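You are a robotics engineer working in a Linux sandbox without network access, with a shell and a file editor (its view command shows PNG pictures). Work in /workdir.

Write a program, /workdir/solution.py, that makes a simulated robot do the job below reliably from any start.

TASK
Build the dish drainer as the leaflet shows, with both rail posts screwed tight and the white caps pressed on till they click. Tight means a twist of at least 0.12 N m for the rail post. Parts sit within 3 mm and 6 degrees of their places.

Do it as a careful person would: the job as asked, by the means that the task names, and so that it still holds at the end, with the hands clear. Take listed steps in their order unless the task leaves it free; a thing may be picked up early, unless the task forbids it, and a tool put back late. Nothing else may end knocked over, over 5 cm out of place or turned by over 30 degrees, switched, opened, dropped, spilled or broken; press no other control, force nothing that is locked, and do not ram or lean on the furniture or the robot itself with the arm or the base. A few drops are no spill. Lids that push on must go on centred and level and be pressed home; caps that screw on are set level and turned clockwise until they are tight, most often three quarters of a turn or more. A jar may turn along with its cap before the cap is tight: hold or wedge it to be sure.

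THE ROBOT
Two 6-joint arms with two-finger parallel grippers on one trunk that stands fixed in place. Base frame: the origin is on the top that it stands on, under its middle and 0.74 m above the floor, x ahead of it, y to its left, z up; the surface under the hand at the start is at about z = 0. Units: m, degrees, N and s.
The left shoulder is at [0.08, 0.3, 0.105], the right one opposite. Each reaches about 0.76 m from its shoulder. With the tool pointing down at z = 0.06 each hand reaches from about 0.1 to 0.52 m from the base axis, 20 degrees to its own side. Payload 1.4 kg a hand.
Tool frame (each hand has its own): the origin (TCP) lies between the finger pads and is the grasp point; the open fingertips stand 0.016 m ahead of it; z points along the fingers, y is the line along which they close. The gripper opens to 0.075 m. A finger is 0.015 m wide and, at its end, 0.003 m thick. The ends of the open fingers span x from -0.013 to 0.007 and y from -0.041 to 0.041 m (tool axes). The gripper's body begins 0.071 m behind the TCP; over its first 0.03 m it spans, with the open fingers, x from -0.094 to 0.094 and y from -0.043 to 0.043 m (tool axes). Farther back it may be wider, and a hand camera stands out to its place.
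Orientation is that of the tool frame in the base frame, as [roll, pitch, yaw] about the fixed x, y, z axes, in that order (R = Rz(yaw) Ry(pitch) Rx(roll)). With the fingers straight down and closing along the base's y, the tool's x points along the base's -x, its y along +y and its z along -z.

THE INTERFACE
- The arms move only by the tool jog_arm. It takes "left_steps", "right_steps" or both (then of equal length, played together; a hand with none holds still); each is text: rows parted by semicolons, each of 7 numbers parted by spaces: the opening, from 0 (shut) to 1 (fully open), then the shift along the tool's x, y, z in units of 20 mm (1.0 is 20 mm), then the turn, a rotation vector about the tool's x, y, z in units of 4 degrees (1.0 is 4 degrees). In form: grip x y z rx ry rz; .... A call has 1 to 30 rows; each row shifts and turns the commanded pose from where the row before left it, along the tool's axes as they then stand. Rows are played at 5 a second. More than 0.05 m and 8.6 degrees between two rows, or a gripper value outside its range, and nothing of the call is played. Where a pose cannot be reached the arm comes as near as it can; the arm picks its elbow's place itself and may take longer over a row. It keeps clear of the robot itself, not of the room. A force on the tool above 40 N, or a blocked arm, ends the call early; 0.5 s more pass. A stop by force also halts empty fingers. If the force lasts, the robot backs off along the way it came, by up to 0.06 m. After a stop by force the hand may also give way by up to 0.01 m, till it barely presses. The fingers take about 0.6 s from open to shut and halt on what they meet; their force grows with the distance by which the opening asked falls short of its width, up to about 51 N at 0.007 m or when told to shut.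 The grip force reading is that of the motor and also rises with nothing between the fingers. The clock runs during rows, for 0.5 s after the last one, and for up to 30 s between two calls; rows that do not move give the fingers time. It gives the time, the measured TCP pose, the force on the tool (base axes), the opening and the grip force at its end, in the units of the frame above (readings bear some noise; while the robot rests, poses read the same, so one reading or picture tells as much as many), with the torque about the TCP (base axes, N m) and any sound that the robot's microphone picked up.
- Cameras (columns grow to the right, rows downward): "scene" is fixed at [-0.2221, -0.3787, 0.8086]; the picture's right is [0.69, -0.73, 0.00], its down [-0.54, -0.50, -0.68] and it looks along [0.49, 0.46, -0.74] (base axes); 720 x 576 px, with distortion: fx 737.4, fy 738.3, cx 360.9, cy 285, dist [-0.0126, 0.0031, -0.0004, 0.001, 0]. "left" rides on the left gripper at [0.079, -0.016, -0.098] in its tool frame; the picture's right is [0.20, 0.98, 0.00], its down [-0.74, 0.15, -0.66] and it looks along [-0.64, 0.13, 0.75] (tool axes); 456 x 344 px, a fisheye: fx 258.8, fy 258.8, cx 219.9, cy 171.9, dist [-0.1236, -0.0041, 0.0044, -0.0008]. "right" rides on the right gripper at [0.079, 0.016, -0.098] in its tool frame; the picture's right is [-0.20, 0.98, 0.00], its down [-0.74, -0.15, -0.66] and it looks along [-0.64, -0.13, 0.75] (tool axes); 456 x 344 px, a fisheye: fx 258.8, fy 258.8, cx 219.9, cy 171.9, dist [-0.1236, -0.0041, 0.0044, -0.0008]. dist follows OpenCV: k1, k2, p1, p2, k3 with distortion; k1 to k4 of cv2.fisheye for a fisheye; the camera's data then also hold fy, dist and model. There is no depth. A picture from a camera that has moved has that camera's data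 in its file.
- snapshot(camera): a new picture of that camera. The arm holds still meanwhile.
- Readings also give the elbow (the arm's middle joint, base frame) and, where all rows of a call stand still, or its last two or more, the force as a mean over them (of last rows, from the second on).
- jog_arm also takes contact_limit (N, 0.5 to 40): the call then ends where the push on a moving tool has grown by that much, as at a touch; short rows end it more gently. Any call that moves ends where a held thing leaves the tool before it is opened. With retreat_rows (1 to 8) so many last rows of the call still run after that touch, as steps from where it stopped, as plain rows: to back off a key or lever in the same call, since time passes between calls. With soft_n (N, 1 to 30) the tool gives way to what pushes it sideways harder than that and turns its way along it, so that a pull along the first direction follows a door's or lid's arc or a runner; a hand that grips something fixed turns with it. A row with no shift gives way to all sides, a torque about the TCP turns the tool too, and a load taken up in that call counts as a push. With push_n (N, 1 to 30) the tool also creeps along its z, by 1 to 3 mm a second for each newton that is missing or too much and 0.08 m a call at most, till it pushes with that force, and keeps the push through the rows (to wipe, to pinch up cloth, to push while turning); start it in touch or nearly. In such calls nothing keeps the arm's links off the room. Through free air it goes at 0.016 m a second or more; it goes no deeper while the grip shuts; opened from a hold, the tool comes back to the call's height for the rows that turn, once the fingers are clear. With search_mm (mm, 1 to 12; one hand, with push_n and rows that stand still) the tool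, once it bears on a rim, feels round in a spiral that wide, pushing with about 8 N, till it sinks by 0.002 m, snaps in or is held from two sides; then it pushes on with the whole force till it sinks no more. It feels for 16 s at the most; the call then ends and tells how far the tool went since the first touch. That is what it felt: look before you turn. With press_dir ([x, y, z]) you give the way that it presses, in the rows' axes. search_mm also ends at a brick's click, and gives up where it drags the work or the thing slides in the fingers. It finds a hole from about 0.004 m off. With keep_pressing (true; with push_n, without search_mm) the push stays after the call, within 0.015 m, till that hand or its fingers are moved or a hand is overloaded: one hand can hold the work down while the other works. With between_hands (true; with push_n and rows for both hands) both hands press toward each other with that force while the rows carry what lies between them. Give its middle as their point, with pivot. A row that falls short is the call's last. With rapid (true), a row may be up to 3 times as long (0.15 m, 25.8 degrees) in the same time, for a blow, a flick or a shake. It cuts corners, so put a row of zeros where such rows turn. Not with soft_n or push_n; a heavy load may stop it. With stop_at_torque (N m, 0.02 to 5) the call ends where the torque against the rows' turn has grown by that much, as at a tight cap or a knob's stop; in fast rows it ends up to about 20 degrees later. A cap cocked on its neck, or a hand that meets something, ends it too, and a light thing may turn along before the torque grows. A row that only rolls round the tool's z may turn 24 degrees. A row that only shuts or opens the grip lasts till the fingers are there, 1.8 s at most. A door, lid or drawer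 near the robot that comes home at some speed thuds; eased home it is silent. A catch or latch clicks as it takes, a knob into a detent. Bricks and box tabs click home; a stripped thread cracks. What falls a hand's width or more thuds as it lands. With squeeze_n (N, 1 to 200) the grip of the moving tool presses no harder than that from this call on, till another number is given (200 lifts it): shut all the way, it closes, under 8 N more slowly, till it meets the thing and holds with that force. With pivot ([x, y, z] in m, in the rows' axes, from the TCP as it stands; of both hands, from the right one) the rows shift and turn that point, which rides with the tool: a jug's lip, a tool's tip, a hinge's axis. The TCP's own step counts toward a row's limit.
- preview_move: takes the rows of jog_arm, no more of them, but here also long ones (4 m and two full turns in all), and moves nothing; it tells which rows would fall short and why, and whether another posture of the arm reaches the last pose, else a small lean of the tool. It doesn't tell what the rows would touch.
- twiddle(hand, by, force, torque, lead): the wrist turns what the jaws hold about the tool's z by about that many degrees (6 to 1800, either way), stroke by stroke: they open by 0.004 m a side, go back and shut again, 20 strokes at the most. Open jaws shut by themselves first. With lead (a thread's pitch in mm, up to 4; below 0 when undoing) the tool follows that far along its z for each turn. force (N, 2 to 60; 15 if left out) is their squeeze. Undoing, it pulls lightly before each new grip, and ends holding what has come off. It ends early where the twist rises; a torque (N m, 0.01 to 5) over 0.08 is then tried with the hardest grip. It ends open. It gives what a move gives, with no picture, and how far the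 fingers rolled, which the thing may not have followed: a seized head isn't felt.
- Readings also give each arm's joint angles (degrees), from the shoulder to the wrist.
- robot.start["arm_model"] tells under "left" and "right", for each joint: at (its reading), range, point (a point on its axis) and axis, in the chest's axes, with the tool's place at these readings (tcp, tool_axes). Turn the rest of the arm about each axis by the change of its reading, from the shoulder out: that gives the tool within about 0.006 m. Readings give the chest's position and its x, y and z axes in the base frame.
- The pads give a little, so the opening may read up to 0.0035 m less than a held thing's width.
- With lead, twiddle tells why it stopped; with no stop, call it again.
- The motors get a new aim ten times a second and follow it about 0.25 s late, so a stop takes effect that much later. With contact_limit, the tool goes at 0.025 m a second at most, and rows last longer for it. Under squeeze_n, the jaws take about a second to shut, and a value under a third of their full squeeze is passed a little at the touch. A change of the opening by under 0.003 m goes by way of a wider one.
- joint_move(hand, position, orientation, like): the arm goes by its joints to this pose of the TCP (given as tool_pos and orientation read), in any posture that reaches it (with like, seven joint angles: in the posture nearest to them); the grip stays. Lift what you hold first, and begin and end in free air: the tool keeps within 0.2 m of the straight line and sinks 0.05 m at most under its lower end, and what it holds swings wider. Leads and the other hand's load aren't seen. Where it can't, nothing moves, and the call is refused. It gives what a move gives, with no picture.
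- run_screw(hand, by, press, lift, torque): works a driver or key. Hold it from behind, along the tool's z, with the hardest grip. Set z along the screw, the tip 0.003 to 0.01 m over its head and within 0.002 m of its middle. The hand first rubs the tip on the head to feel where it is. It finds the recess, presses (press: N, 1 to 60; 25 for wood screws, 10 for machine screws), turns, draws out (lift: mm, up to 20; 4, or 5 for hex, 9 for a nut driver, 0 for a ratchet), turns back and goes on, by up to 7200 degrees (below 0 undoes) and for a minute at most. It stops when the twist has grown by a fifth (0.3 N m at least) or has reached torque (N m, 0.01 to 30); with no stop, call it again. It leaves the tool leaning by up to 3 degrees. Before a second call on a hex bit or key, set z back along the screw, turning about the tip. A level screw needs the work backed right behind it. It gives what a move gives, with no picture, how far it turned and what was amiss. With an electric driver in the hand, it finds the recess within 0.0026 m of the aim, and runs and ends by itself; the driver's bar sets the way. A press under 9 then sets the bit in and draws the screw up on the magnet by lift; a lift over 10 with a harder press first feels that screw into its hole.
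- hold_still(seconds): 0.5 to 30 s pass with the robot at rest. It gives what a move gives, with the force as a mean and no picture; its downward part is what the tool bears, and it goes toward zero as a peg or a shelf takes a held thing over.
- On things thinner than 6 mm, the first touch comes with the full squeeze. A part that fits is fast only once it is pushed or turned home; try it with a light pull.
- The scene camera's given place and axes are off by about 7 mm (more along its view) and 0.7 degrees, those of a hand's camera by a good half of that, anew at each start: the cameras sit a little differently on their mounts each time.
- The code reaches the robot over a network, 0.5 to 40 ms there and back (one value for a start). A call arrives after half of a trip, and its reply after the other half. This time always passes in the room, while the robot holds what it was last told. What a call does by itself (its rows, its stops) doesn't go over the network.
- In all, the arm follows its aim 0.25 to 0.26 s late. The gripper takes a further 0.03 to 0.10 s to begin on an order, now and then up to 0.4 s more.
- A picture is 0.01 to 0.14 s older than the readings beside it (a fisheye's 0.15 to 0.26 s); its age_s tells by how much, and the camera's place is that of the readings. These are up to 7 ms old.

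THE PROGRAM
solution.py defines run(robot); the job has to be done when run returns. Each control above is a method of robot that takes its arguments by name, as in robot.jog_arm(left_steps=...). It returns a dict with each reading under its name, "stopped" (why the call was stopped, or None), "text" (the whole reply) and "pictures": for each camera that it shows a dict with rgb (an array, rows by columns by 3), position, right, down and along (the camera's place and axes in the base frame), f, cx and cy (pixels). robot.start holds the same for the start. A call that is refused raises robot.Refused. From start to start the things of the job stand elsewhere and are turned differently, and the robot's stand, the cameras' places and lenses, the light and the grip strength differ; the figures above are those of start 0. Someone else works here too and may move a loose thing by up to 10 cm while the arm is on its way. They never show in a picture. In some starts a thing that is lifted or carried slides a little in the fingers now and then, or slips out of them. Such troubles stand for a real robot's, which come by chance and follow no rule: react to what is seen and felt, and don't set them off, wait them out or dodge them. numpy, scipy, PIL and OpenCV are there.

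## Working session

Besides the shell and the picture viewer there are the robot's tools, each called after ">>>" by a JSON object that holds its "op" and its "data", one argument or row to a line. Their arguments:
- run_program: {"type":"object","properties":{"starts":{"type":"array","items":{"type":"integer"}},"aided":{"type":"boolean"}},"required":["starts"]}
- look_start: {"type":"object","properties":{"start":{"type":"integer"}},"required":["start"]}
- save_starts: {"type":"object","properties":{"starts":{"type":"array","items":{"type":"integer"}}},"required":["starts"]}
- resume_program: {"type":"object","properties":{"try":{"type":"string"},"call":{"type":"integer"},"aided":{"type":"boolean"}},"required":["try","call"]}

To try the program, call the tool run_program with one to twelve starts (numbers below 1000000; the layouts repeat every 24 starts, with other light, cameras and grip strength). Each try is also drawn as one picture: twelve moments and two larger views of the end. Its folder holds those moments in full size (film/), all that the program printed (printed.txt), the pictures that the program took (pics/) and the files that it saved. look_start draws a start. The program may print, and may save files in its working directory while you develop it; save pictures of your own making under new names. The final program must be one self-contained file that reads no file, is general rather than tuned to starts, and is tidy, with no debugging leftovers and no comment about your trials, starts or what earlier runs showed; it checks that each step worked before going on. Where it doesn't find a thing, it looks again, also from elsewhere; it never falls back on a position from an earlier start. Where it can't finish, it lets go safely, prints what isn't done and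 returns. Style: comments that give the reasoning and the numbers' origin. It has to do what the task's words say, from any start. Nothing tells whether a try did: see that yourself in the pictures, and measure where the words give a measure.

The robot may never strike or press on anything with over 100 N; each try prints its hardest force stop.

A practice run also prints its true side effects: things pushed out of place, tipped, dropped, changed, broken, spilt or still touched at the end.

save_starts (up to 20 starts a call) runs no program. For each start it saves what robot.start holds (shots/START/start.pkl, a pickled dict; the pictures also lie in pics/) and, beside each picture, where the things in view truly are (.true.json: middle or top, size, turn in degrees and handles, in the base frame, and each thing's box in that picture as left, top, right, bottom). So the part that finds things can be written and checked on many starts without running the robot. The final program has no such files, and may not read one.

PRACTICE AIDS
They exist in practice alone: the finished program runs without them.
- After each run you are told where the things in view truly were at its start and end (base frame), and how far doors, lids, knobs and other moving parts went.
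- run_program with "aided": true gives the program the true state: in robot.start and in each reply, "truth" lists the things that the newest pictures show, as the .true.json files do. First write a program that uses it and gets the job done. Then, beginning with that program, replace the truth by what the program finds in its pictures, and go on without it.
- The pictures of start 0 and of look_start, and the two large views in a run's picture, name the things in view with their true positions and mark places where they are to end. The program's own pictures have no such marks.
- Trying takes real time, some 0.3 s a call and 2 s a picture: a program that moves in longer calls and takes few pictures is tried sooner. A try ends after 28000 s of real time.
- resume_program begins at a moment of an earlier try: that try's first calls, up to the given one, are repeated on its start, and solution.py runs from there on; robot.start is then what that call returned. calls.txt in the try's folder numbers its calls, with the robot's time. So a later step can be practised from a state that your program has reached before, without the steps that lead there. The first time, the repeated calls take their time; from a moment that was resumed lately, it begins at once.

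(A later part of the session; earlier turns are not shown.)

```bash
cd /workdir && cat src/70_find.py src/75_survey.py
```

```text
# ---------------------------------------------------------------- looking

LOOK_OPENING = 30 * MM
# The part of the table that the hands can work on, and the grain of maps of it.
WORK_AREA, CELL = np.array([(-0.15, 0.63), (-0.45, 0.63)]), 2.5 * MM
# How far a thing may be from where it is expected: shifts, then turns, in base axes.
UPRIGHT = np.array([10 * MM, 10 * MM, 0.3 * MM, 0.2 * DEG, 0.2 * DEG, 5 * DEG])
LEANING = np.array([0.5 * MM, 0.5 * MM, 0.3 * MM, 2 * DEG, 2 * DEG, 0.1 * DEG])
FALLEN = np.array([10 * MM, 10 * MM, 6 * MM, 8 * DEG, 8 * DEG, 8 * DEG])


class Eyes:
    """Chooses where to look from, keeps the pictures, and finds things in them."""

    def __init__(self, world, pictures):
        self.world, self.views, self.calibration = world, [], None
        self.stances, self.windows, self.grey = {}, {}, {}
        for arm in world.arms:
            q = world.random.uniform([-110, -45, 35, -10, -55, -105], [110, 60, 150, 82, 55, 105], (40000, 6)) * DEG
            q = q[(arm.frames(q)[-1] @ arm.mount)[:, 2, 2] < -0.45]
            centres, radii = arm.balls(q, LOOK_OPENING)
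            self.stances[arm] = q[(world.distances(centres, world.unseen, 0.1) - radii).min(1) > CLEARANCE + 5 * MM]
            self.windows[arm] = arm.view(pictures[arm.side], LOOK_OPENING)

    def look(self, arm):
        view = arm.look()
        view.limbs = limbs(self.world.other(arm)) + limbs(arm, arm.q)[:2]
        self.views.append(view)
        return view

    def prospect(self, arm, q, points):
        """How well (0 to 1) each point shows from these joints. What stands in the way counts for a single stance."""
        camera, window = arm.true_pose(q) @ arm.mount, self.windows[arm]
        local, eye = apply(inverse(camera), points), camera[..., :3, 3]
        # From 0.25 m straight above, a pixel is about a millimetre, which is enough for any part.
        sharpness = 0.25 ** 2 * (eye[..., 2:] - points[:, 2]) / norm(local) ** 3
        quality = np.sqrt(np.clip(sharpness, 0, 1)) * window.shows(window.lens(local))
        if q.ndim == 1:
            things = self.world.things + limbs(self.world.other(arm))
            quality *= self.world.depths(eye, unit(points - eye), things) > norm(local) - 0.025
        return quality

    def tour(self, arms, points, count, known=()):
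        """Takes the pictures that add most to the known ones about the points, from stances unlike recent ones."""
        need, chosen, offers = np.ones(len(points)), {arm: [] for arm in arms}, {}
        for view in known:
            need *= 1 - 0.65 * self.prospect(view.arm, view.q, points)
        for arm in arms:
            q = self.stances[arm]
            q = q[self.world.clearance(arm, q) > CLEARANCE + 5 * MM]
            offers[arm] = q, self.prospect(arm, q, points)
        for _ in range(count):
            ranked = []
            for arm, (q, quality) in offers.items():
                earlier = np.array([PARKED] + chosen[arm] + [view.q for view in self.views[-20:] if view.arm is arm])
                novelty = np.minimum(sweep(q[:, None], earlier).min(1) / 0.18, 1)
                for k in np.argsort(-novelty * (quality @ need))[:12]:
                    shown = self.prospect(arm, q[k], points)
                    ranked.append((novelty[k] * shown @ need, arm, q[k], shown))
            _, arm, q, shown = max(ranked, key=lambda offer: offer[0])
            chosen[arm].append(q)
            need *= 1 - 0.65 * shown
        views = []
        for arm, stances in chosen.items():
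            while stances:
                self.world.go(arm, stances.pop(sweep(np.array(stances), arm.q).argmin()), LOOK_OPENING)
                views.append(self.look(arm))
        return views

    def calibrate(self, views):
        """Learns the arms' errors and the base's place from those pictures that show its pattern of holes."""
        sightings = [(view, *match_holes(view)) for view in views]
        sightings = sorted([(view, inverse(view.pose) @ T, T, count) for view, T, count in sightings if count >= 7],
                           key=lambda sighting: -sighting[3])

        def agreeing(place):
            return [s for s in sightings if norm(apply(s[2], HOLES) - apply(place, HOLES)).max() < 0.08]

        if not sightings:
            return 0
        sightings = max((agreeing(s[2]) for s in sightings), key=len)
        if self.calibration is None:
            self.calibration = Calibration(self.world.arms, sightings[0][2])
        for view, relative, _, _ in sightings:
            self.calibration.update(view, *fit_board(view, view.pose @ relative)[:2])
        for view in self.views:
            view.pose = view.arm.true_pose(view.q) @ view.arm.mount
        return len(sightings)

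    def balance(self):
        """Takes each camera's colour of the grey table, which fills most of the space near the robot."""
        points = grid(np.arange(0, 0.25, 0.01), np.arange(-0.2, 0.2, 0.01), [0.0])
        for arm in self.world.arms:
            spots = [(view, view.project(points)) for view in self.views if view.arm is arm]
            self.grey[arm] = np.median(np.concatenate([sample(v.smooth, at)[v.shows(at)] for v, at in spots]), 0)

    def likeness(self, view, colour):
        """How much each pixel has a colour, from 0 to 1.

        Logarithms of ratios to the table's grey do not change with the light: red over blue is about 0.5 on
        both woods, 0.13 on paper and 0.05 on the caps; green over red is 0.2 on the holders.
        """
        red, green, blue = cv2.split(np.log((view.smooth + 4) / (self.grey[view.arm] + 4)).astype(np.float32))
        patch = np.ones((5, 5))
        if colour in ("wood", "dark wood"):
            return ramp(red - blue, 0.12, 0.45)
        if colour == "green":
            return ramp(green - red, 0.03, 0.16) * ramp(green - blue, 0.02, 0.08)
        if colour == "white":
            return ramp(blue, -0.4, 0.8)
        if colour == "steel":
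            return ramp(cv2.morphologyEx(green, cv2.MORPH_TOPHAT, patch), 0.05, 0.4) * ramp(red - blue, 0.35, 0.2)
        busy = ramp(cv2.morphologyEx(green, cv2.MORPH_GRADIENT, patch), 0.12, 0.25)
        other = np.maximum(busy, ramp(green, -0.8, -1.1)) * ramp(np.abs(red - green), 0.15, 0.08)
        return cv2.morphologyEx(other, cv2.MORPH_CLOSE, np.ones((13, 13)))

    def in_sight(self, view, points, ignore=(), swell=1.5 * MM):
        things = [thing for thing in self.world.things if thing is not self.world.table and thing not in ignore]
        depths = self.world.depths(view.eye, unit(points - view.eye), things + view.limbs, swell)
        return view.shows(view.project(points)) & (depths > norm(points - view.eye))

    def top_view(self, views, colour, z):
        """A map of the work area at height z: how much the pictures agree on the colour there."""
        xs, ys = [np.arange(low, high, 4 * CELL) + 1.5 * CELL for low, high in WORK_AREA]
        points, total, weights = grid(xs, ys, [z]), 0, 0.05

        def fine(values):
            return cv2.resize(values.reshape(len(xs), len(ys), -1).astype(np.float32), None, fx=4, fy=4)

        for view in views:
            rays, pixels = points - view.eye, view.project(points)
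            weight = np.clip(0.25 ** 2 * -rays[:, 2] / norm(rays) ** 3, 0, 1) * view.shows(pixels)
            weight[weight > 0] *= self.in_sight(view, points[weight > 0], swell=4 * MM)
            total = total + fine(weight) * cv2.remap(self.likeness(view, colour), fine(pixels), None, cv2.INTER_LINEAR)
            weights = weights + fine(weight)
        return total / weights

    def guesses(self, kind, rest, views, count):
        """The likeliest poses of a thing that rests so: its cross-section is slid and turned over the top view."""
        middle = apply(rest, kind.middle)[2]
        picture = self.top_view(views, kind.colour, middle + 0.97 * kind.half[2] * abs(rest[2, 2]))
        cells = int(norm(kind.half) / CELL) + 5
        section = grid(*[np.arange(-cells, cells + 1) * CELL] * 2, [middle])
        yaws = np.arange(0, 1 if kind.round and abs(rest[2, 2]) > 0.9 else 180, 4) * DEG
        scores = []
        for yaw in yaws:
            distance = kind.solids[0].distance(apply(inverse(spin(2, yaw) @ rest), section)).reshape(2 * cells + 1, -1)
            if kind is CUP:
                distance = np.abs(distance + MM) - 3 * MM
            inside, band = distance < 0, (distance > 2 * MM) & (distance < 10 * MM)
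            kernel = inside / inside.sum() - band / band.sum()
            scores.append(cv2.filter2D(picture, -1, kernel, borderType=cv2.BORDER_REPLICATE))
        best, turns, found = np.max(scores, 0), np.argmax(scores, 0), []
        for _ in range(count):
            i, j = np.unravel_index(best.argmax(), best.shape)
            found.append((best[i, j], flat_pose(*(WORK_AREA[:, 0] + np.array([i, j]) * CELL), yaws[turns[i, j]]) @ rest))
            cv2.circle(best, (int(j), int(i)), int(max(kind.half.max(), 0.018) / CELL), -1.0, -1)
        return found

    def fit(self, thing, views, search, spread=UPRIGHT, plain=False, frame=None):
        """The thing's pose by its outline in these pictures, and the share of the outline in sight that edges confirm.

        It is searched so far along x and y round its expected place. With plain, edges of any colour count.
        A frame gives other axes, and another pivot, for the search and the spread.
        """
        T, kind, plain, jobs = thing.pose, thing.kind, plain or thing.kind is CUP, []
        for view in views:
            outline = kind.outline(T, view.eye, plain)
            usable = self.in_sight(view, outline[0], [thing])
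            if usable.mean() > 0.2:
                jobs.append((view, [part[usable] for part in outline], None if plain else self.likeness(view, kind.colour)))
        if not jobs:
            return T, 0.0
        if frame is None:
            frame = pose(T[:3, 3] if abs(T[2, 2]) > 0.8 else thing.middle)
        search = np.broadcast_to(search, 2)
        steps = grid(*[np.linspace(-1, 1, 2 * min(int(far / (1.2 * MM)), 15) + 1) for far in search])
        shifts = (steps * search) @ frame[:3, :2].T
        scores = sum(contrast(view, outline, shifts, likeness) for view, outline, likeness in jobs)
        start = pose(shifts[(scores * (1 - 0.15 * norm(steps))).argmax()])

        def moved(x):
            return start @ frame @ nudge(x) @ inverse(frame)

        # Each picture's own pose is good to a millimetre or two, which limits its say.
        doubt = np.diag([1.5 * MM] * 3 + [0.5 * DEG] * 3) ** 2
        weights, total, confirmed = 0, 0, 0
        for view, outline, likeness in jobs:
            x, information, hits = fit_edges(view, lambda y: placed(moved(y), outline), spread, likeness)
            weight = np.linalg.inv(np.linalg.inv(information + np.diag(spread ** -2)) + doubt) * (hits.sum() + 0.01) ** 2
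            weights, total, confirmed = weights + weight, total + weight @ x, confirmed + hits.sum()
        return moved(np.linalg.solve(weights, total)) @ T, confirmed / (3 + sum(len(job[1][0]) for job in jobs))


# ---------------------------------------------------------------- taking stock

class Survey:
    """Finds the things of the job and enters them in the world."""

    def __init__(self, world, eyes):
        self.world, self.eyes, self.base = world, eyes, None
        cells = grid(*[np.arange(low + 0.06, high, 0.04) for low, high in WORK_AREA], [0.0])
        cells[::2, 2] = CUP.high
        self.cells = cells

    def first_look(self):
        world, eyes = self.world, self.eyes
        for arm in world.arms:
            arm.move(np.linspace(arm.q, PARKED, 11)[1:])
        if not any(eyes.calibrate(eyes.tour(world.arms, self.cells, count)) for count in (10, 6)):
            raise Setback("the base is nowhere to be seen")
        self.base = world.add(Thing(BASE, eyes.calibration.board))
        for arm in world.arms:
            if not any(eyes.calibrate(eyes.tour([arm], apply(self.base.pose, HOLES), 4)) > 1 for _ in range(2)):
                raise Setback(f"the {arm.side} camera does not make out the base")
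        self.base.put(eyes.calibration.board)
        eyes.balance()
        self.find_leaflet(eyes.views)
        for kind in (LONG_HOLDER, SHORT_HOLDER, RAIL, CUP, CAP, CAP, CAP):
            self.find(kind, eyes.views)
        self.find_clutter(eyes.views)
        # A wall runs along the table's left side, beyond the left arm's plate and beyond all that is on the table.
        edge = max(apply(thing.pose, thing.kind.skin())[:, 1].max() for thing in world.things if thing.kind.colour)
        world.unseen = [wall(max(0.44, edge + 0.02))]

    def sight_base(self, view):
        """Takes the base's place anew from a close picture, since work on it pushes it about."""
        world, eyes, base = self.world, self.eyes, self.base
        standing = [thing for thing in world.things if thing.parent is base]
        empty = np.flatnonzero(world.distances(apply(base.pose, HOLES), standing, FAR) > 5 * MM)
        fits = [fit_board(view, base.pose, empty, lambda points: eyes.in_sight(view, points, [base]), reaches)
                for reaches in ((4, 2.5, 1.5), (12, 8, 4, 2.5, 1.5))]
        place, information, hits = max(fits, key=lambda fit: fit[2].sum())
        if hits.sum() < max(10, 0.6 * len(hits)):
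            trace('  base unseen', hits.sum(), len(hits))
            return False
        eyes.calibration.update(view, place, information)
        trace('  base', hits.sum(), len(hits), eyes.calibration.surprise, (eyes.calibration.board - base.pose)[:2, 3] * 1000, yaw_of(inverse(base.pose) @ eyes.calibration.board) / DEG)
        base.put(eyes.calibration.board)
        return True

    def sight(self, part, view):
        """Takes a loose part's place anew from a close picture; tells whether it is still there."""
        eyes, holder = self.eyes, part.parent
        if holder is self.base:
            self.sight_base(view)
        elif holder:
            place, support = eyes.fit(holder, [view], 8 * MM)
            trace('  holder', support, (place - holder.pose)[:3, 3] * 1000)
            if support > 0.5:
                holder.put(place)
        expected, (place, support) = part.pose, eyes.fit(part, [view], 5 * MM if holder else 10 * MM)
        if holder and support < 0.65:
            # A holder's holes are 2 mm wider than its pegs, which may lean in them by 7 degrees.
            upright, fits = pose(part.pose[:3, 3]), [(place, support)]
            for lean in np.r_[[np.zeros(3)], circle(6 * DEG, 8)]:
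                part.put(upright @ nudge(np.r_[0, 0, 0, lean]) @ spin(2, yaw_of(place)), holder)
                fits.append(eyes.fit(part, [view], 2 * MM, LEANING))
            place, support = max(fits, key=lambda fit: fit[1])
        trace('  part', support, apply(place, part.kind.middle) * 1000, place[:2, 2] / DEG)
        part.put(place if support > 0.45 else expected, holder)
        return support > 0.45

    def find_leaflet(self, views):
        """The leaflet stands somewhere close behind the base, as a tent."""
        x, y = self.base.pose[:2, 3]
        leaflet = self.world.add(Thing(LEAFLET, shift(x + 0.14, y) @ spin(1, LEAFLET_LEAN)))
        for search in (0.1, 0.01):
            place, support = self.eyes.fit(leaflet, views, search)
            leaflet.put(place)
        trace('leaflet', place[:3, 3], yaw_of(place) / DEG, support)
        self.world.add(obstacle(place @ shift(z=LEAFLET.high) @ spin(1, -2 * LEAFLET_LEAN), -297, -8, 2, 410))

    def find(self, kind, views):
        best = (0, None)
        for score, place in self.eyes.guesses(kind, pose(), views, 1 if kind in SLOTS else 6):
            thing = Thing(kind, place)
            if kind in SLOTS:
                return self.fill(thing, views) if score > 0.25 else None
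            place, support = self.eyes.fit(thing, views, 5 * MM)
            trace('  guess', kind.name, score, support, place[:2, 3] * 1000)
            if support > max(best[0], 0.65):
                best = support, Thing(kind, place)
            if support > 0.8:
                break
        return best[1] and self.world.add(best[1])

    def fill(self, holder, views):
        """Enters a holder with those of its parts that show in it, trying it both ways round."""
        world, trials = self.world, []
        holder.put(self.eyes.fit(holder, views, 8 * MM)[0])
        for turn in (0, np.pi)[:1 + (holder.kind is SHORT_HOLDER)]:
            parts = [Thing(kind, holder.pose @ spin(2, turn) @ pose(np.array(at) * MM), holder) for kind, at in SLOTS[holder.kind]]
            world.things += [holder] + parts
            holder.put(self.eyes.fit(holder, views, 4 * MM)[0])
            trials.append(([self.eyes.fit(part, views, 2 * MM)[1] for part in parts], parts))
            del world.things[-len(parts) - 1:]
            trace('  holder', holder.pose[:2, 3] * 1000, yaw_of(holder.pose) / DEG, np.array(trials[-1][0]))
        supports, parts = max(trials, key=lambda trial: sum(trial[0]))
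        world.things += [holder] + [part for part, support in zip(parts, supports) if support > 0.3]
        return holder

    def find_clutter(self, views):
        """Whatever else stands on the table becomes an obstacle: blobs that no picture sees the bare table through."""
        solid = self.eyes.top_view(views, "anything", 0.05) > 0.7
        depth = distance_transform_edt(np.pad(solid, 1))[1:-1, 1:-1] * CELL
        known = [thing for thing in self.world.things if thing is not self.world.table]
        while depth.max() > 12 * MM:
            i, j = np.unravel_index(depth.argmax(), depth.shape)
            place, radius = shift(*(WORK_AREA[:, 0] + np.array([i, j]) * CELL)), min(depth[i, j], 0.04)
            cv2.circle(depth, (int(j), int(i)), int(1.7 * radius / CELL), 0.0, -1)
            if self.world.distances(place[:3, 3] + np.outer([0.01, 0.1], EZ), known, 0.05).min() > 0.04:
                self.world.add(obstacle(place, 0, 100, 2 * radius / MM + 6))
```

```bash
cd /workdir && cat src/80_plan.py src/85_fit.py src/90_job.py
```

```text
# ---------------------------------------------------------------- choosing grasps

PAD = np.array([-1, 0, 8]) * MM                                 # the middle of the pads' ends, in tool axes
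FINGERTIPS = np.array([(7, 0, 16), (-5, 0, 16), (-56, 0, -43)]) * MM
PLAY = 19 * MM          # how much wider than a part the jaws open; the cup leaves no more
HOVER = 14 * MM         # how high the fingers, or a part's lower end, wait while the camera looks
# Where a part may be gripped (x and z in mm), best first.
GRIPS = {POST: [(0, 97), (0, 85), (0, 70)], CUP: [(0, 86), (0, 76)], CAP: [(0, 10)],
         PLATE_PEG: [(0, 80), (0, 66)], GLASS_PEG: [(0, 119), (0, 104), (0, 88)],
         RAIL: [(x, 10) for x in (0, -25, 25, -50, 50, -75, 75, -100, 100)]}
# The lean with which a part is offered to its hole, and the axis of that lean.
LEANS = {POST: (1, 12 * DEG), PLATE_PEG: (1, 12 * DEG), GLASS_PEG: (1, 12 * DEG), CAP: (1, 12 * DEG),
         CUP: (1, 6 * DEG), RAIL: (0, 10 * DEG)}
STROKE_STEP = 7.5 * DEG
GOOD, RELAY_COST = 5.0, 3.0     # a cost that needs no bettering, and the cost of setting a part down on the way


def grip_width(kind):
    return 2 * kind.half[1]


def grasps(kind):
    """Tool poses in the part's frame, and their costs. A hand that points down presses best."""
    rank, pitch = grid(np.arange(len(GRIPS[kind])), np.arange(-38, 90 + 50 * (kind is CAP), 8) * DEG).T
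    x, z = np.array(GRIPS[kind])[rank.astype(int)].T * MM
    return tool_pose(np.stack([x, 0 * x, z], -1), 0, pitch) @ pose(-PAD), 0.25 * rank + 2 * (pitch - 15 * DEG) ** 2


def twins(kind, place):
    """All the poses in which a part looks the same."""
    turns = spin(2, np.arange(0, 360, 12 if kind.round else 180) * DEG)
    if kind in (PLATE_PEG, GLASS_PEG) and place[2, 2] < 0.8:
        turns = np.r_[turns, shift(z=kind.high) @ spin(1, np.pi) @ turns]
    return place @ turns


def clear_above(part, tools):
    """How far these tool poses have to rise for the fingers to hover over a part, and not to put a low one in the shade."""
    return max(apply(part.pose, part.kind.skin())[:, 2].max() + HOVER, 55 * MM * (part.kind is CAP)) - apply(tools, FINGERTIPS)[..., 2].min(-1)


def leaning(kind, share):
    """A lean about the middle of the part's lower end."""
    axis, angle = LEANS[kind]
    return shift(z=kind.low) @ spin(axis, share * angle) @ shift(z=-kind.low)


class Site(Thing):
    """A place for a part; depth is how far it goes into, or over, what it stands on."""

    def __init__(self, kind, place, parent=None, depth=0.0, final=False):
        super().__init__(kind, place, parent)
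        self.depth, self.final = depth, final


class Planner:
    """Finds an arm and a grasp that suit both where a part is and where it goes."""

    def __init__(self, world):
        self.world = world

    def strain(self, arm, tools, opening, ignore=()):
        """A cost for each tool pose that grows as room and joint travel run out; infinite where they have."""
        q = arm.joints_for(tools)
        room, cost = arm.room(q), np.full(len(tools), np.inf)
        able = room > 2.5 * DEG
        if able.any():
            gaps = self.world.gaps(arm, q[able], opening, ignore)
            gaps[:, :-2 * len(FINGER_BALLS)] -= 6 * MM     # only the fingers' place is known to a millimetre or two
            least = gaps.min(1)
            cost[able] = (np.where(least > MM, 10 * np.exp(-least / (3 * MM)), np.inf) + 0.03 * np.exp(-gaps / 0.01).sum(1)
                          + 4 * np.exp(-room[able] / (4 * DEG)) + 0.8 * q[able, 4] ** 2 + 0.1 * q[able, 5] ** 2)
        return cost

    def stances(self, arm, part, site, holds):
        """For each grasp the best way to take the part (site is the part) or to set it down at a site.

        Gives the costs, the part's poses, and the sides (1 or -1) toward which it has room to lean.
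        """
        kind, places = part.kind, twins(part.kind, site.pose)
        hold, turn = grid(np.arange(len(holds)), np.arange(len(places))).T
        tools, width = places[turn] @ holds[hold], grip_width(kind)
        floor = apply(site.pose, kind.skin())[:, 2].min()
        low = np.maximum(floor + 8 * MM - apply(tools, FINGERTIPS)[..., 2].min(1), 0)
        cost = np.where((np.abs(tools[:, 2, 1]) < 0.2) & (tools[:, 2, 2] < 0) & (low < 16 * MM)
                        & (arm.room(arm.solve(tools)) > -5 * DEG), 0, np.inf)
        ignore, side = [] if site is part else [part], np.ones(len(tools))

        def strain(poses, opening, ignore):
            costs, live = cost.copy(), np.isfinite(cost)
            if live.any():
                costs[live] = np.maximum(cost[live], self.strain(arm, poses[live], opening, ignore))
            return costs

        top = clear_above(site, tools)
        for rise in (top, low, (low + top) / 2):
            cost = strain(shift(z=rise) @ tools, width + PLAY, ignore)
        cost = strain(shift(z=low) @ tools, width, [part])
        if site is not part and site.final and kind is POST:
            cost = strain(shift(z=5 * MM) @ places[turn] @ spin(2, -FIRST_TURN) @ holds[hold], width + PLAY, ignore)
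        if site is not part and site.depth:
            others, both = [t for t in self.world.around(arm, ignore) if t.kind is not BASE and t is not site.parent], []
            for way in (1, -1):
                leant = shift(z=site.depth + HOVER / 2) @ places @ leaning(kind, way)
                free = self.world.distances(apply(leant, kind.skin()), others, FAR).min(1) > 3 * MM
                both.append(np.where(free[turn], strain(leant[turn] @ holds[hold], width, ignore), np.inf))
            cost, side = np.min(both, 0), 1 - 2 * np.argmin(both, 0)
        # The camera should see the part from just above the place, and its lower end when it is in the hand.
        spot = apply(site.pose, kind.middle)
        rays = (shift(z=top) @ tools @ arm.mount)[:, :3, 3] - spot
        cost = cost + 1.5 * (self.world.depths(spot, unit(rays), self.world.around(arm, [part]), 4 * MM) < norm(rays))
        ends = unit(apply(inverse(holds @ arm.mount), kind.low * EZ))
        cost = cost + 1.5 * (ends[hold, 2] < np.cos(34 * DEG))
        best = cost.reshape(len(holds), -1).argmin(1) + np.arange(len(holds)) * len(places)
        return cost[best], places[turn[best]], side[best]

    def swing(self, post):
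        """The arm and the tool poses, in the post's frame, of the longest clockwise stroke that has room."""
        holds, best = grasps(POST)[0], (0, None, None)
        holds = holds[:len(holds) // len(GRIPS[POST])]
        turns = spin(2, -np.arange(0, 2 * np.pi, STROKE_STEP))
        for arm in self.world.arms:
            for hold in holds:
                tools = post.pose @ turns @ hold
                strain = np.max([self.strain(arm, shift(z=rise) @ tools, grip_width(POST) + PLAY, [post])
                                 for rise in (0, clear_above(post, tools))], 0)
                for first in np.flatnonzero(strain < 4):
                    stroke = np.roll(np.arange(len(turns)), -first)[:25]
                    stroke = stroke[np.cumprod(strain[stroke] < 4) > 0]
                    # The more the hand points down, the more it turns by its wrist alone, and the less it shoves.
                    worth = len(stroke) * (1 - 0.5 * abs(hold[0, 2])) - strain[stroke].mean()
                    if worth > best[0] and len(stroke) > 4:
                        best = worth, arm, turns[stroke] @ hold
        if not best[1]:
            raise Setback("there is no room to turn the post")
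        return best[1:]

    def relays(self, part):
        """Places where a part can be left to be taken anew: free holes of the base, or free spots of the table."""
        world, kind, base = self.world, part.kind, self.world.of(BASE)[0]
        if kind in (POST, PLATE_PEG, GLASS_PEG):
            drop = 0 if kind is POST else PEG_DEPTH
            sites = [Site(kind, base.pose @ pose(hole - drop * EZ), base, drop - kind.low) for hole in HOLES[:13]]
        else:
            spots = grid(np.arange(0.08, 0.3, 0.03), np.arange(-0.2, 0.25, 0.03), np.arange(0, 3 - 2.9 * kind.round, 0.39))
            sites = [Site(kind, flat_pose(*spot)) for spot in spots]
        others = [thing for thing in world.things if thing not in (part, world.table, sites[0].parent)]
        gaps = world.distances(apply(np.array([site.pose for site in sites]), kind.skin()), others, FAR).min(1)
        sites = [site for site, gap in zip(sites, gaps) if gap > 15 * MM and norm(site.middle - part.middle) > 0.01]
        return [sites[k] for k in world.random.permutation(len(sites))]

    def plan(self, parts, goal):
        """The first carry that brings one of the parts nearer to the goal: (part, arm, its pose to grasp it by, grasp, site)."""
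        holds, liking = grasps(goal.kind)
        arms, offers, starts = self.world.arms, [], {}
        ends = {arm: liking + self.stances(arm, parts[0], goal, holds)[0] for arm in arms}

        def offer(part, arm, site, onward):
            costs, places, _ = starts[part, arm]
            k = (costs + onward).argmin()
            offers.append(((costs + onward)[k], (part, arm, places[k], holds[k], site)))

        def best():
            return min(offers, key=lambda each: each[0])

        for part in parts:
            for arm in arms:
                starts[part, arm] = self.stances(arm, part, part, holds)
                offer(part, arm, goal, ends[arm])
            if best()[0] < GOOD:
                break
        if best()[0] > GOOD + RELAY_COST:
            part = min(starts, key=lambda key: (starts[key][0] + liking).min())[0]
            for count, site in enumerate(self.relays(part)[:60]):
                there = {arm: self.stances(arm, part, site, holds)[0] for arm in arms}
                rest = RELAY_COST + min((there[arm] + ends[arm]).min() for arm in arms)
                for arm in arms:
                    offer(part, arm, site, liking + there[arm] + rest)
                if best()[0] < GOOD + RELAY_COST + 0.5 * count:
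                    break
        self.cost = best()[0]
        if np.isinf(best()[0]):
            trace('no plan', [round(float(s[0].min()), 1) for s in starts.values()], [round(float(e.min()), 1) for e in ends.values()])
            raise Setback(f"no grasp brings the {goal.kind.name} to its place")
        return best()[1]


# ---------------------------------------------------------------- fitting parts

# A leaning end catches in its hole from 0 to 9 mm short of it. Where it lands, try by try (mm along and across the drag):
LANDINGS = [(-4, 0), (-7, 0), (-5, 2.5), (-5, -2.5), (-9, 0)]
PRESS = {POST: 6.0, RAIL: 10.0, CUP: 8.0, PLATE_PEG: 18.0, GLASS_PEG: 18.0, CAP: 20.0}      # N
MAX_STRETCH = 55 * MM   # an aim farther from the tool than this counts as a blocked arm
SCREW_SQUEEZE = 42.0    # N; the pads slip round a post at about 0.3 N m then, which is tight and spares the thread
TIGHT = 0.14            # N m over the twist of a free stroke


class Fitter:
    """The hand work: taking a part, easing it into its place, and making it fast."""

    def __init__(self, world, eyes, survey, planner):
        self.world, self.eyes, self.survey, self.planner = world, eyes, survey, planner

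    def take(self, part, arm, place, hold):
        """Grips a part; tells False, before touching it, if it has to be planned for anew."""
        kind, grasp = part.kind, inverse(part.pose) @ place @ hold
        planned = part.pose @ grasp
        self.world.go(arm, arm.joints_for(shift(z=clear_above(part, planned)) @ planned), grip_width(kind) + PLAY)
        view = self.eyes.look(arm)
        if not self.survey.sight(part, view):
            self.world.things.remove(part)
            return False
        tool = part.pose @ grasp
        trace('  moved', (tool - planned)[:3, 3] * 1000)
        if norm((tool - planned)[:3, 3]) > 9 * MM:
            return False
        floor = apply(part.pose, kind.skin())[:, 2].min()
        spare = apply(tool, FINGERTIPS)[:, 2].min() - floor
        # A low part leaves no room for an error in height, so the fingertips go on till they touch what it lies on.
        rises = np.r_[np.arange(clear_above(part, tool), 14 * MM, -7 * MM), np.array([11, 8, 5.5, 3, 1, 0]) * MM]
        arm.move(arm.joints_for(shift(z=rises - (spare + 2 * MM) * (spare < 8 * MM)) @ tool))
        trace('  tips', (apply(arm.pose, FINGERTIPS)[:, 2].min() - floor) * 1000, arm.force)
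        trace('  at', apply(inverse(arm.pose), (part.pose @ grasp)[:3, 3]) * 1000)
        arm.grip(0.0, squeeze_n=200)
        trace('  gripped', arm.width * 1000, arm.reply[arm.side + '_gripper_force'])
        if abs(arm.width + 1.5 * MM - grip_width(kind)) > 3 * MM:
            arm.grip(grip_width(kind) + PLAY)
            raise Setback(f"the {kind.name} is not between the fingers")
        # The jaws centre the part and square it to their pads.
        local = inverse(arm.pose) @ part.pose @ grasp
        local = pose(local[:3, 3] * [1, 0, 1]) @ spin(1, turn_of(local)[1]) @ inverse(hold)
        part.put(arm.pose @ local, arm)
        arm.held = part
        return True

    def see_held(self, arm, views):
        """Finds how far the part has slid or turned between the pads."""
        part, tool = arm.held, arm.pose
        axis = part.pose[:3, 0 if part.kind is RAIL else 2]
        frame = pose(apply(tool, PAD), np.c_[axis, np.cross(tool[:3, 1], axis), tool[:3, 1]])
        spread = np.array([2 * MM, 1 * MM, 0.5 * MM, 0.1 * DEG, 0.5 * DEG, 1.5 * DEG])
        place, support = self.eyes.fit(part, views, (min(part.kind.half.max() / 4, 12 * MM), 2 * MM), spread, True, frame)
        tip = part.kind.low * EZ
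        trace('  held', support, (apply(place, tip) - apply(part.pose, tip)) @ frame[:3, :3] * 1000, turn_of(place @ inverse(part.pose)) @ frame[:3, :3] / DEG)
        if support > 0.5:
            part.put(place, arm)

    def offer(self, arm, site, landing):
        """Starts the held part in its place; tells whether it went in.

        Holes have no lead-in and the arm is good to a millimetre or two only. So the part lands leaning, short of
        its place, is dragged till its low edge catches, and is stood up there with a little wiggle.
        """
        part, kind = arm.held, arm.held.kind
        (cost,), (place,), (side,) = self.planner.stances(arm, part, site, inverse(part.local)[None])
        if np.isinf(cost):
            raise Setback(f"the {kind.name} cannot be fitted as it is held")
        turn = inverse(site.pose) @ place
        toward = unit((place @ leaning(kind, side))[:3, 2] * [1, 1, 0]) * (-1 if kind in (CAP, RAIL) else 1)
        across = np.cross(EZ, toward)

        def joints(*rows):
            """Rows give the lower end's way along the drag and height over the rim in mm, and the share of the lean."""
            poses = [pose((along * toward + landing[1] * across + height * EZ) * MM + site.depth * EZ)
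                     @ site.pose @ turn @ leaning(kind, side * share) for along, height, share in rows]
            return arm.joints_for(np.array(poses) @ inverse(part.local))

        def progress():
            """The lower end's place along and across the drag, and over the rim."""
            gap = apply(part.pose, kind.low * EZ) - apply(site.pose, (kind.low + site.depth) * EZ)
            trace('    end', gap @ np.c_[toward, across, EZ] * 1000, part.pose[:3, 2] @ np.c_[toward, across] / DEG, arm.force @ np.c_[toward, across, EZ])
            return gap @ np.c_[toward, across, EZ]

        self.world.go(arm, joints((landing[0], HOVER / MM, 1))[0])
        trace('  offer side', side, landing, progress()[2])
        view = self.eyes.look(arm)
        self.survey.sight_base(view)
        self.see_held(arm, [view])
        self.eyes.calibration.loosen(1.5 * MM)
        end = apply(part.local, kind.low * EZ)
        arm.move(joints(*[(landing[0], z, 1) for z in (11, 7, 4, 1, -2)]), forces=np.outer([0, 0, 0, -1, -2], EZ), point=end)
        landed = progress()
        # The soft wrist turns a push along the drag into a rise; the downward force has to outweigh that.
        ways, give = np.linspace(min(landed[0] / MM, -2), 2, 4 + int(max(-landed[0], 0) / (2 * MM)))[1:], arm.give(end, end)
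        drag = np.minimum(1.3 + 0.6 * np.arange(len(ways)), 2.5)
        down = np.clip((drag * (give[2] @ toward) + 3 * MM) / give[2, 2], 2.5, 6)
        wiggle = (-1) ** np.arange(len(ways)) * 0.3
        arm.move(joints(*[(way, landed[2] / MM - 1, 1) for way in ways]), point=end, still=1,
                 forces=np.c_[drag, wiggle, down] @ [toward, across, -EZ])
        dragged = progress()
        if dragged[0] > 9 * MM and dragged[2] > landed[2] - 2 * MM:
            return False
        # Way, depth and lean of the end; force along the drag, across it, and down.
        rows = np.array([(1, -3, 0.8, 2, 0.8, 4), (1, -4, 0.6, 2, -0.8, 4), (1, -5, 0.4, 2, 0.8, 4), (1, -6, 0.2, 1.5, -0.8, 4),
                         (0, -7, 0, 1, 0.8, 4), (0, -8, 0, 0, -0.8, 4), (0, -9, 0, 0, 0, 4)])
        arm.move(joints(*(rows[:, :3] + [0, landed[2] / MM, 0])), forces=rows[:, 3:] @ [toward, across, -EZ], point=end)
        stood = progress()
        return stood[2] < min(landed[2], MM) - 4.5 * MM and norm(stood[:2]) < 10 * MM

    def press(self, arm, site):
        """Pushes the started part home along its axis, so that the loose base is not shoved; gives what was heard."""
        part, kind = arm.held, arm.held.kind
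        end, point = apply(part.pose, kind.low * EZ), apply(part.local, kind.low * EZ)
        left = max(end[2] - apply(site.pose, kind.low * EZ)[2], MM)
        upright = pose(end) @ nudge(np.r_[0, 0, 0, np.cross(part.pose[:3, 2], EZ)]) @ pose(-end) @ arm.pose
        path = arm.joints_for(shift(z=-left * np.array([0.4, 0.7, 1, 1, 1, 1, 1])) @ upright)
        rates = arm.rates(arm.q, point)
        force = min(PRESS[kind], MAX_STRETCH / norm(arm.rates(arm.q, np.zeros(3)) @ (rates[2] / STIFFNESS)))
        # A little sideways force that goes round frees a part that has jammed askew.
        forces = np.outer([0.3, 0.3, 0.4, 0.6, 0.8, 1, 1], -force * EZ) + np.r_[circle(1.0, 3), circle(1.0, 3), [np.zeros(3)]]
        heard = arm.move(path, forces=forces, point=point).get("heard")
        trace('  pressed', force, (part.pose - site.pose)[:3, 3] * 1000, part.pose[:2, 2] / DEG, arm.force, heard)
        arm.move(path[-2:], forces=np.outer([-0.5 * force, -1], EZ), point=point)
        trace('  eased', (part.pose - site.pose)[:3, 3] * 1000, part.pose[:2, 2] / DEG, arm.force)
        if kind in (PLATE_PEG, GLASS_PEG):
            before = part.pose[2, 3]
            arm.move(arm.joints_for(shift(z=np.array([2, 4, 6]) * MM) @ arm.pose))
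            trace('  pulled', (part.pose[2, 3] - before) * 1000, arm.force)
            arm.move(path[-2:], forces=-3 * EZ, point=point)
        return heard

    def let_go(self, arm, site):
        part = arm.held
        arm.grip(grip_width(part.kind) + PLAY)
        part.put(site.pose, site.parent)
        arm.held = None

    def start_thread(self, arm, site):
        """Turns the post a little under a push, after which it stands by itself."""
        post, about = arm.held, pose(site.pose[:3, 3])
        turns = spin(2, -np.arange(STROKE_STEP, FIRST_TURN + DEG, STROKE_STEP))
        place = shift(z=THREAD) @ site.pose @ spin(2, yaw_of(inverse(site.pose) @ post.pose))
        arm.move(arm.joints_for(place @ turns @ inverse(post.local)), forces=-PRESS[POST] * EZ, point=post.local[:3, 3], still=1)
        trace('  started', (post.pose - site.pose)[:3, 3] * 1000, arm.force)

    def screw(self, post):
        """Turns the started post clockwise, stroke by stroke, till the twist has risen and stays up."""
        (arm, stroke), opening = self.planner.swing(post), grip_width(POST) + PLAY
        trace('  stroke', arm.side, len(stroke), np.arcsin(norm(stroke[0][:2, 2])) / DEG)
        self.world.go(arm, arm.joints_for(post.pose @ stroke[0]), opening)
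        twists = []
        while len(twists) * (len(stroke) - 1) * STROKE_STEP < 2400 * DEG:
            self.eyes.calibration.loosen(1.5 * MM)
            view = self.eyes.look(arm)
            self.survey.sight_base(view)
            self.depth_error(post, view)
            path = arm.joints_for(post.pose @ stroke)
            arm.grip(0.0, squeeze_n=SCREW_SQUEEZE)
            if abs(arm.width + 1.5 * MM - grip_width(POST)) > 3 * MM:
                raise Setback("the post is not between the fingers")
            reply = arm.move(path[1:], forces=-(2.0 if twists else 5.0) * EZ, point=inverse(stroke[0])[:3, 3])
            twists.append(reply[arm.side + "_wrist_torque"][2])
            trace('  turned', reply[arm.side + "_wrist_torque"], arm.force, (arm.pose - post.pose @ stroke[-1])[:3, 3] * 1000, reply.get('heard'))
            arm.grip(opening)
            if len(twists) > 4 and min(twists[-2:]) > np.median(twists[:-2]) + TIGHT:
                return arm
            arm.move(path[-2::-1], still=1)
        trace('NOT TIGHT')
        return arm

    def depth_error(self, part, view):
        frame = pose(part.pose[:3, 3], np.c_[EZ, EX, EY])
        spread = np.array([3 * MM, 0.3 * MM, 0.3 * MM, 0.3 * DEG, 0.5 * DEG, 0.5 * DEG])
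        place, support = self.eyes.fit(part, [view], (12 * MM, 0.1 * MM), spread, True, frame)
        trace('  seated', support, (place - part.pose)[:3, 3] * 1000, place[:2, 2] / DEG)

    def confirm(self, arm, part):
        view = self.eyes.look(arm)
        self.survey.sight_base(view)
        self.depth_error(part, view)


# ---------------------------------------------------------------- the job

def sites(world, base):
    """The places to fill, in the leaflet's order; within a step, so that what is fitted stays out of the way."""
    def ordered(holes, direction):
        return [HOLES[k] for k in sorted(holes, key=lambda k: apply(base.pose, HOLES[k]) @ direction)]

    def site(kind, at, depth):
        return Site(kind, base.pose @ pose(at), base, depth, final=True)

    for hole in ordered(POST_HOLES, -EY):
        yield site(POST, hole, -POST.low)
    yield site(RAIL, HOLES[POST_HOLES].mean(0) + 2 * POST.middle, POST.high - 2 * POST.middle[2])
    yield site(CUP, RECESS - CUP_DEPTH * EZ, CUP_DEPTH)
    for hole in ordered(BACK_ROW, EY) + ordered(FRONT_ROW, EY):
        yield site(PLATE_PEG, hole - PEG_DEPTH * EZ, PEG_DEPTH)
    for hole in ordered(GLASS_HOLES, -EX):
        yield site(GLASS_PEG, hole - PEG_DEPTH * EZ, PEG_DEPTH)
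    for peg in sorted(world.of(GLASS_PEG), key=lambda peg: -peg.pose[0, 3]):
        if peg.fitted:
            yield Site(CAP, peg.pose @ shift(z=GLASS_PEG.high - CAP_DEPTH), peg, CAP_DEPTH, final=True)


class Job:
    def __init__(self, robot):
        self.world = world = World(robot)
        for arm in world.arms:
            arm.find_mount(robot.start["pictures"][arm.side])
        self.eyes = Eyes(world, robot.start["pictures"])
        self.survey, self.planner = Survey(world, self.eyes), Planner(world)
        self.fitter = Fitter(world, self.eyes, self.survey, self.planner)

    def fill(self, goal):
        world, fitter = self.world, self.fitter
        for _ in range(4):
            parts = sorted([part for part in world.of(goal.kind) if not part.fitted], key=lambda part: norm(part.middle[:2] - [0.15, 0.05]))
            if not parts:
                trace('NO PART')
                return
            part, arm, place, hold, site = self.planner.plan(parts, goal)
            trace(goal.kind.name, arm.side, 'pitch', np.arctan2(hold[0, 2], -hold[2, 2]) / DEG, 'cost', self.planner.cost, part.middle * 1000, 'to', site.middle * 1000, 't', arm.reply['clock'])
            if not fitter.take(part, arm, place, hold):
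                continue
            if not any(fitter.offer(arm, site, landing) for landing in LANDINGS):
                raise Setback('DID NOT GO IN')
            if goal.kind is POST:
                fitter.start_thread(arm, site)
                fitter.let_go(arm, site)
                arm = fitter.screw(part)
            else:
                fitter.press(arm, site)
                fitter.let_go(arm, site)
            fitter.confirm(arm, part)
            if site is goal:
                part.fitted = True
                return

    def build(self):
        if not self.survey.base:
            self.survey.first_look()
        for goal in sites(self.world, self.survey.base):
            if skip(self, goal) or any(part.fitted and norm(part.middle - goal.middle) < 0.01 for part in self.world.of(goal.kind)):
                continue
            checkpoint(self)
            self.fill(goal)
        for arm in self.world.arms:
            self.world.park(arm)
```

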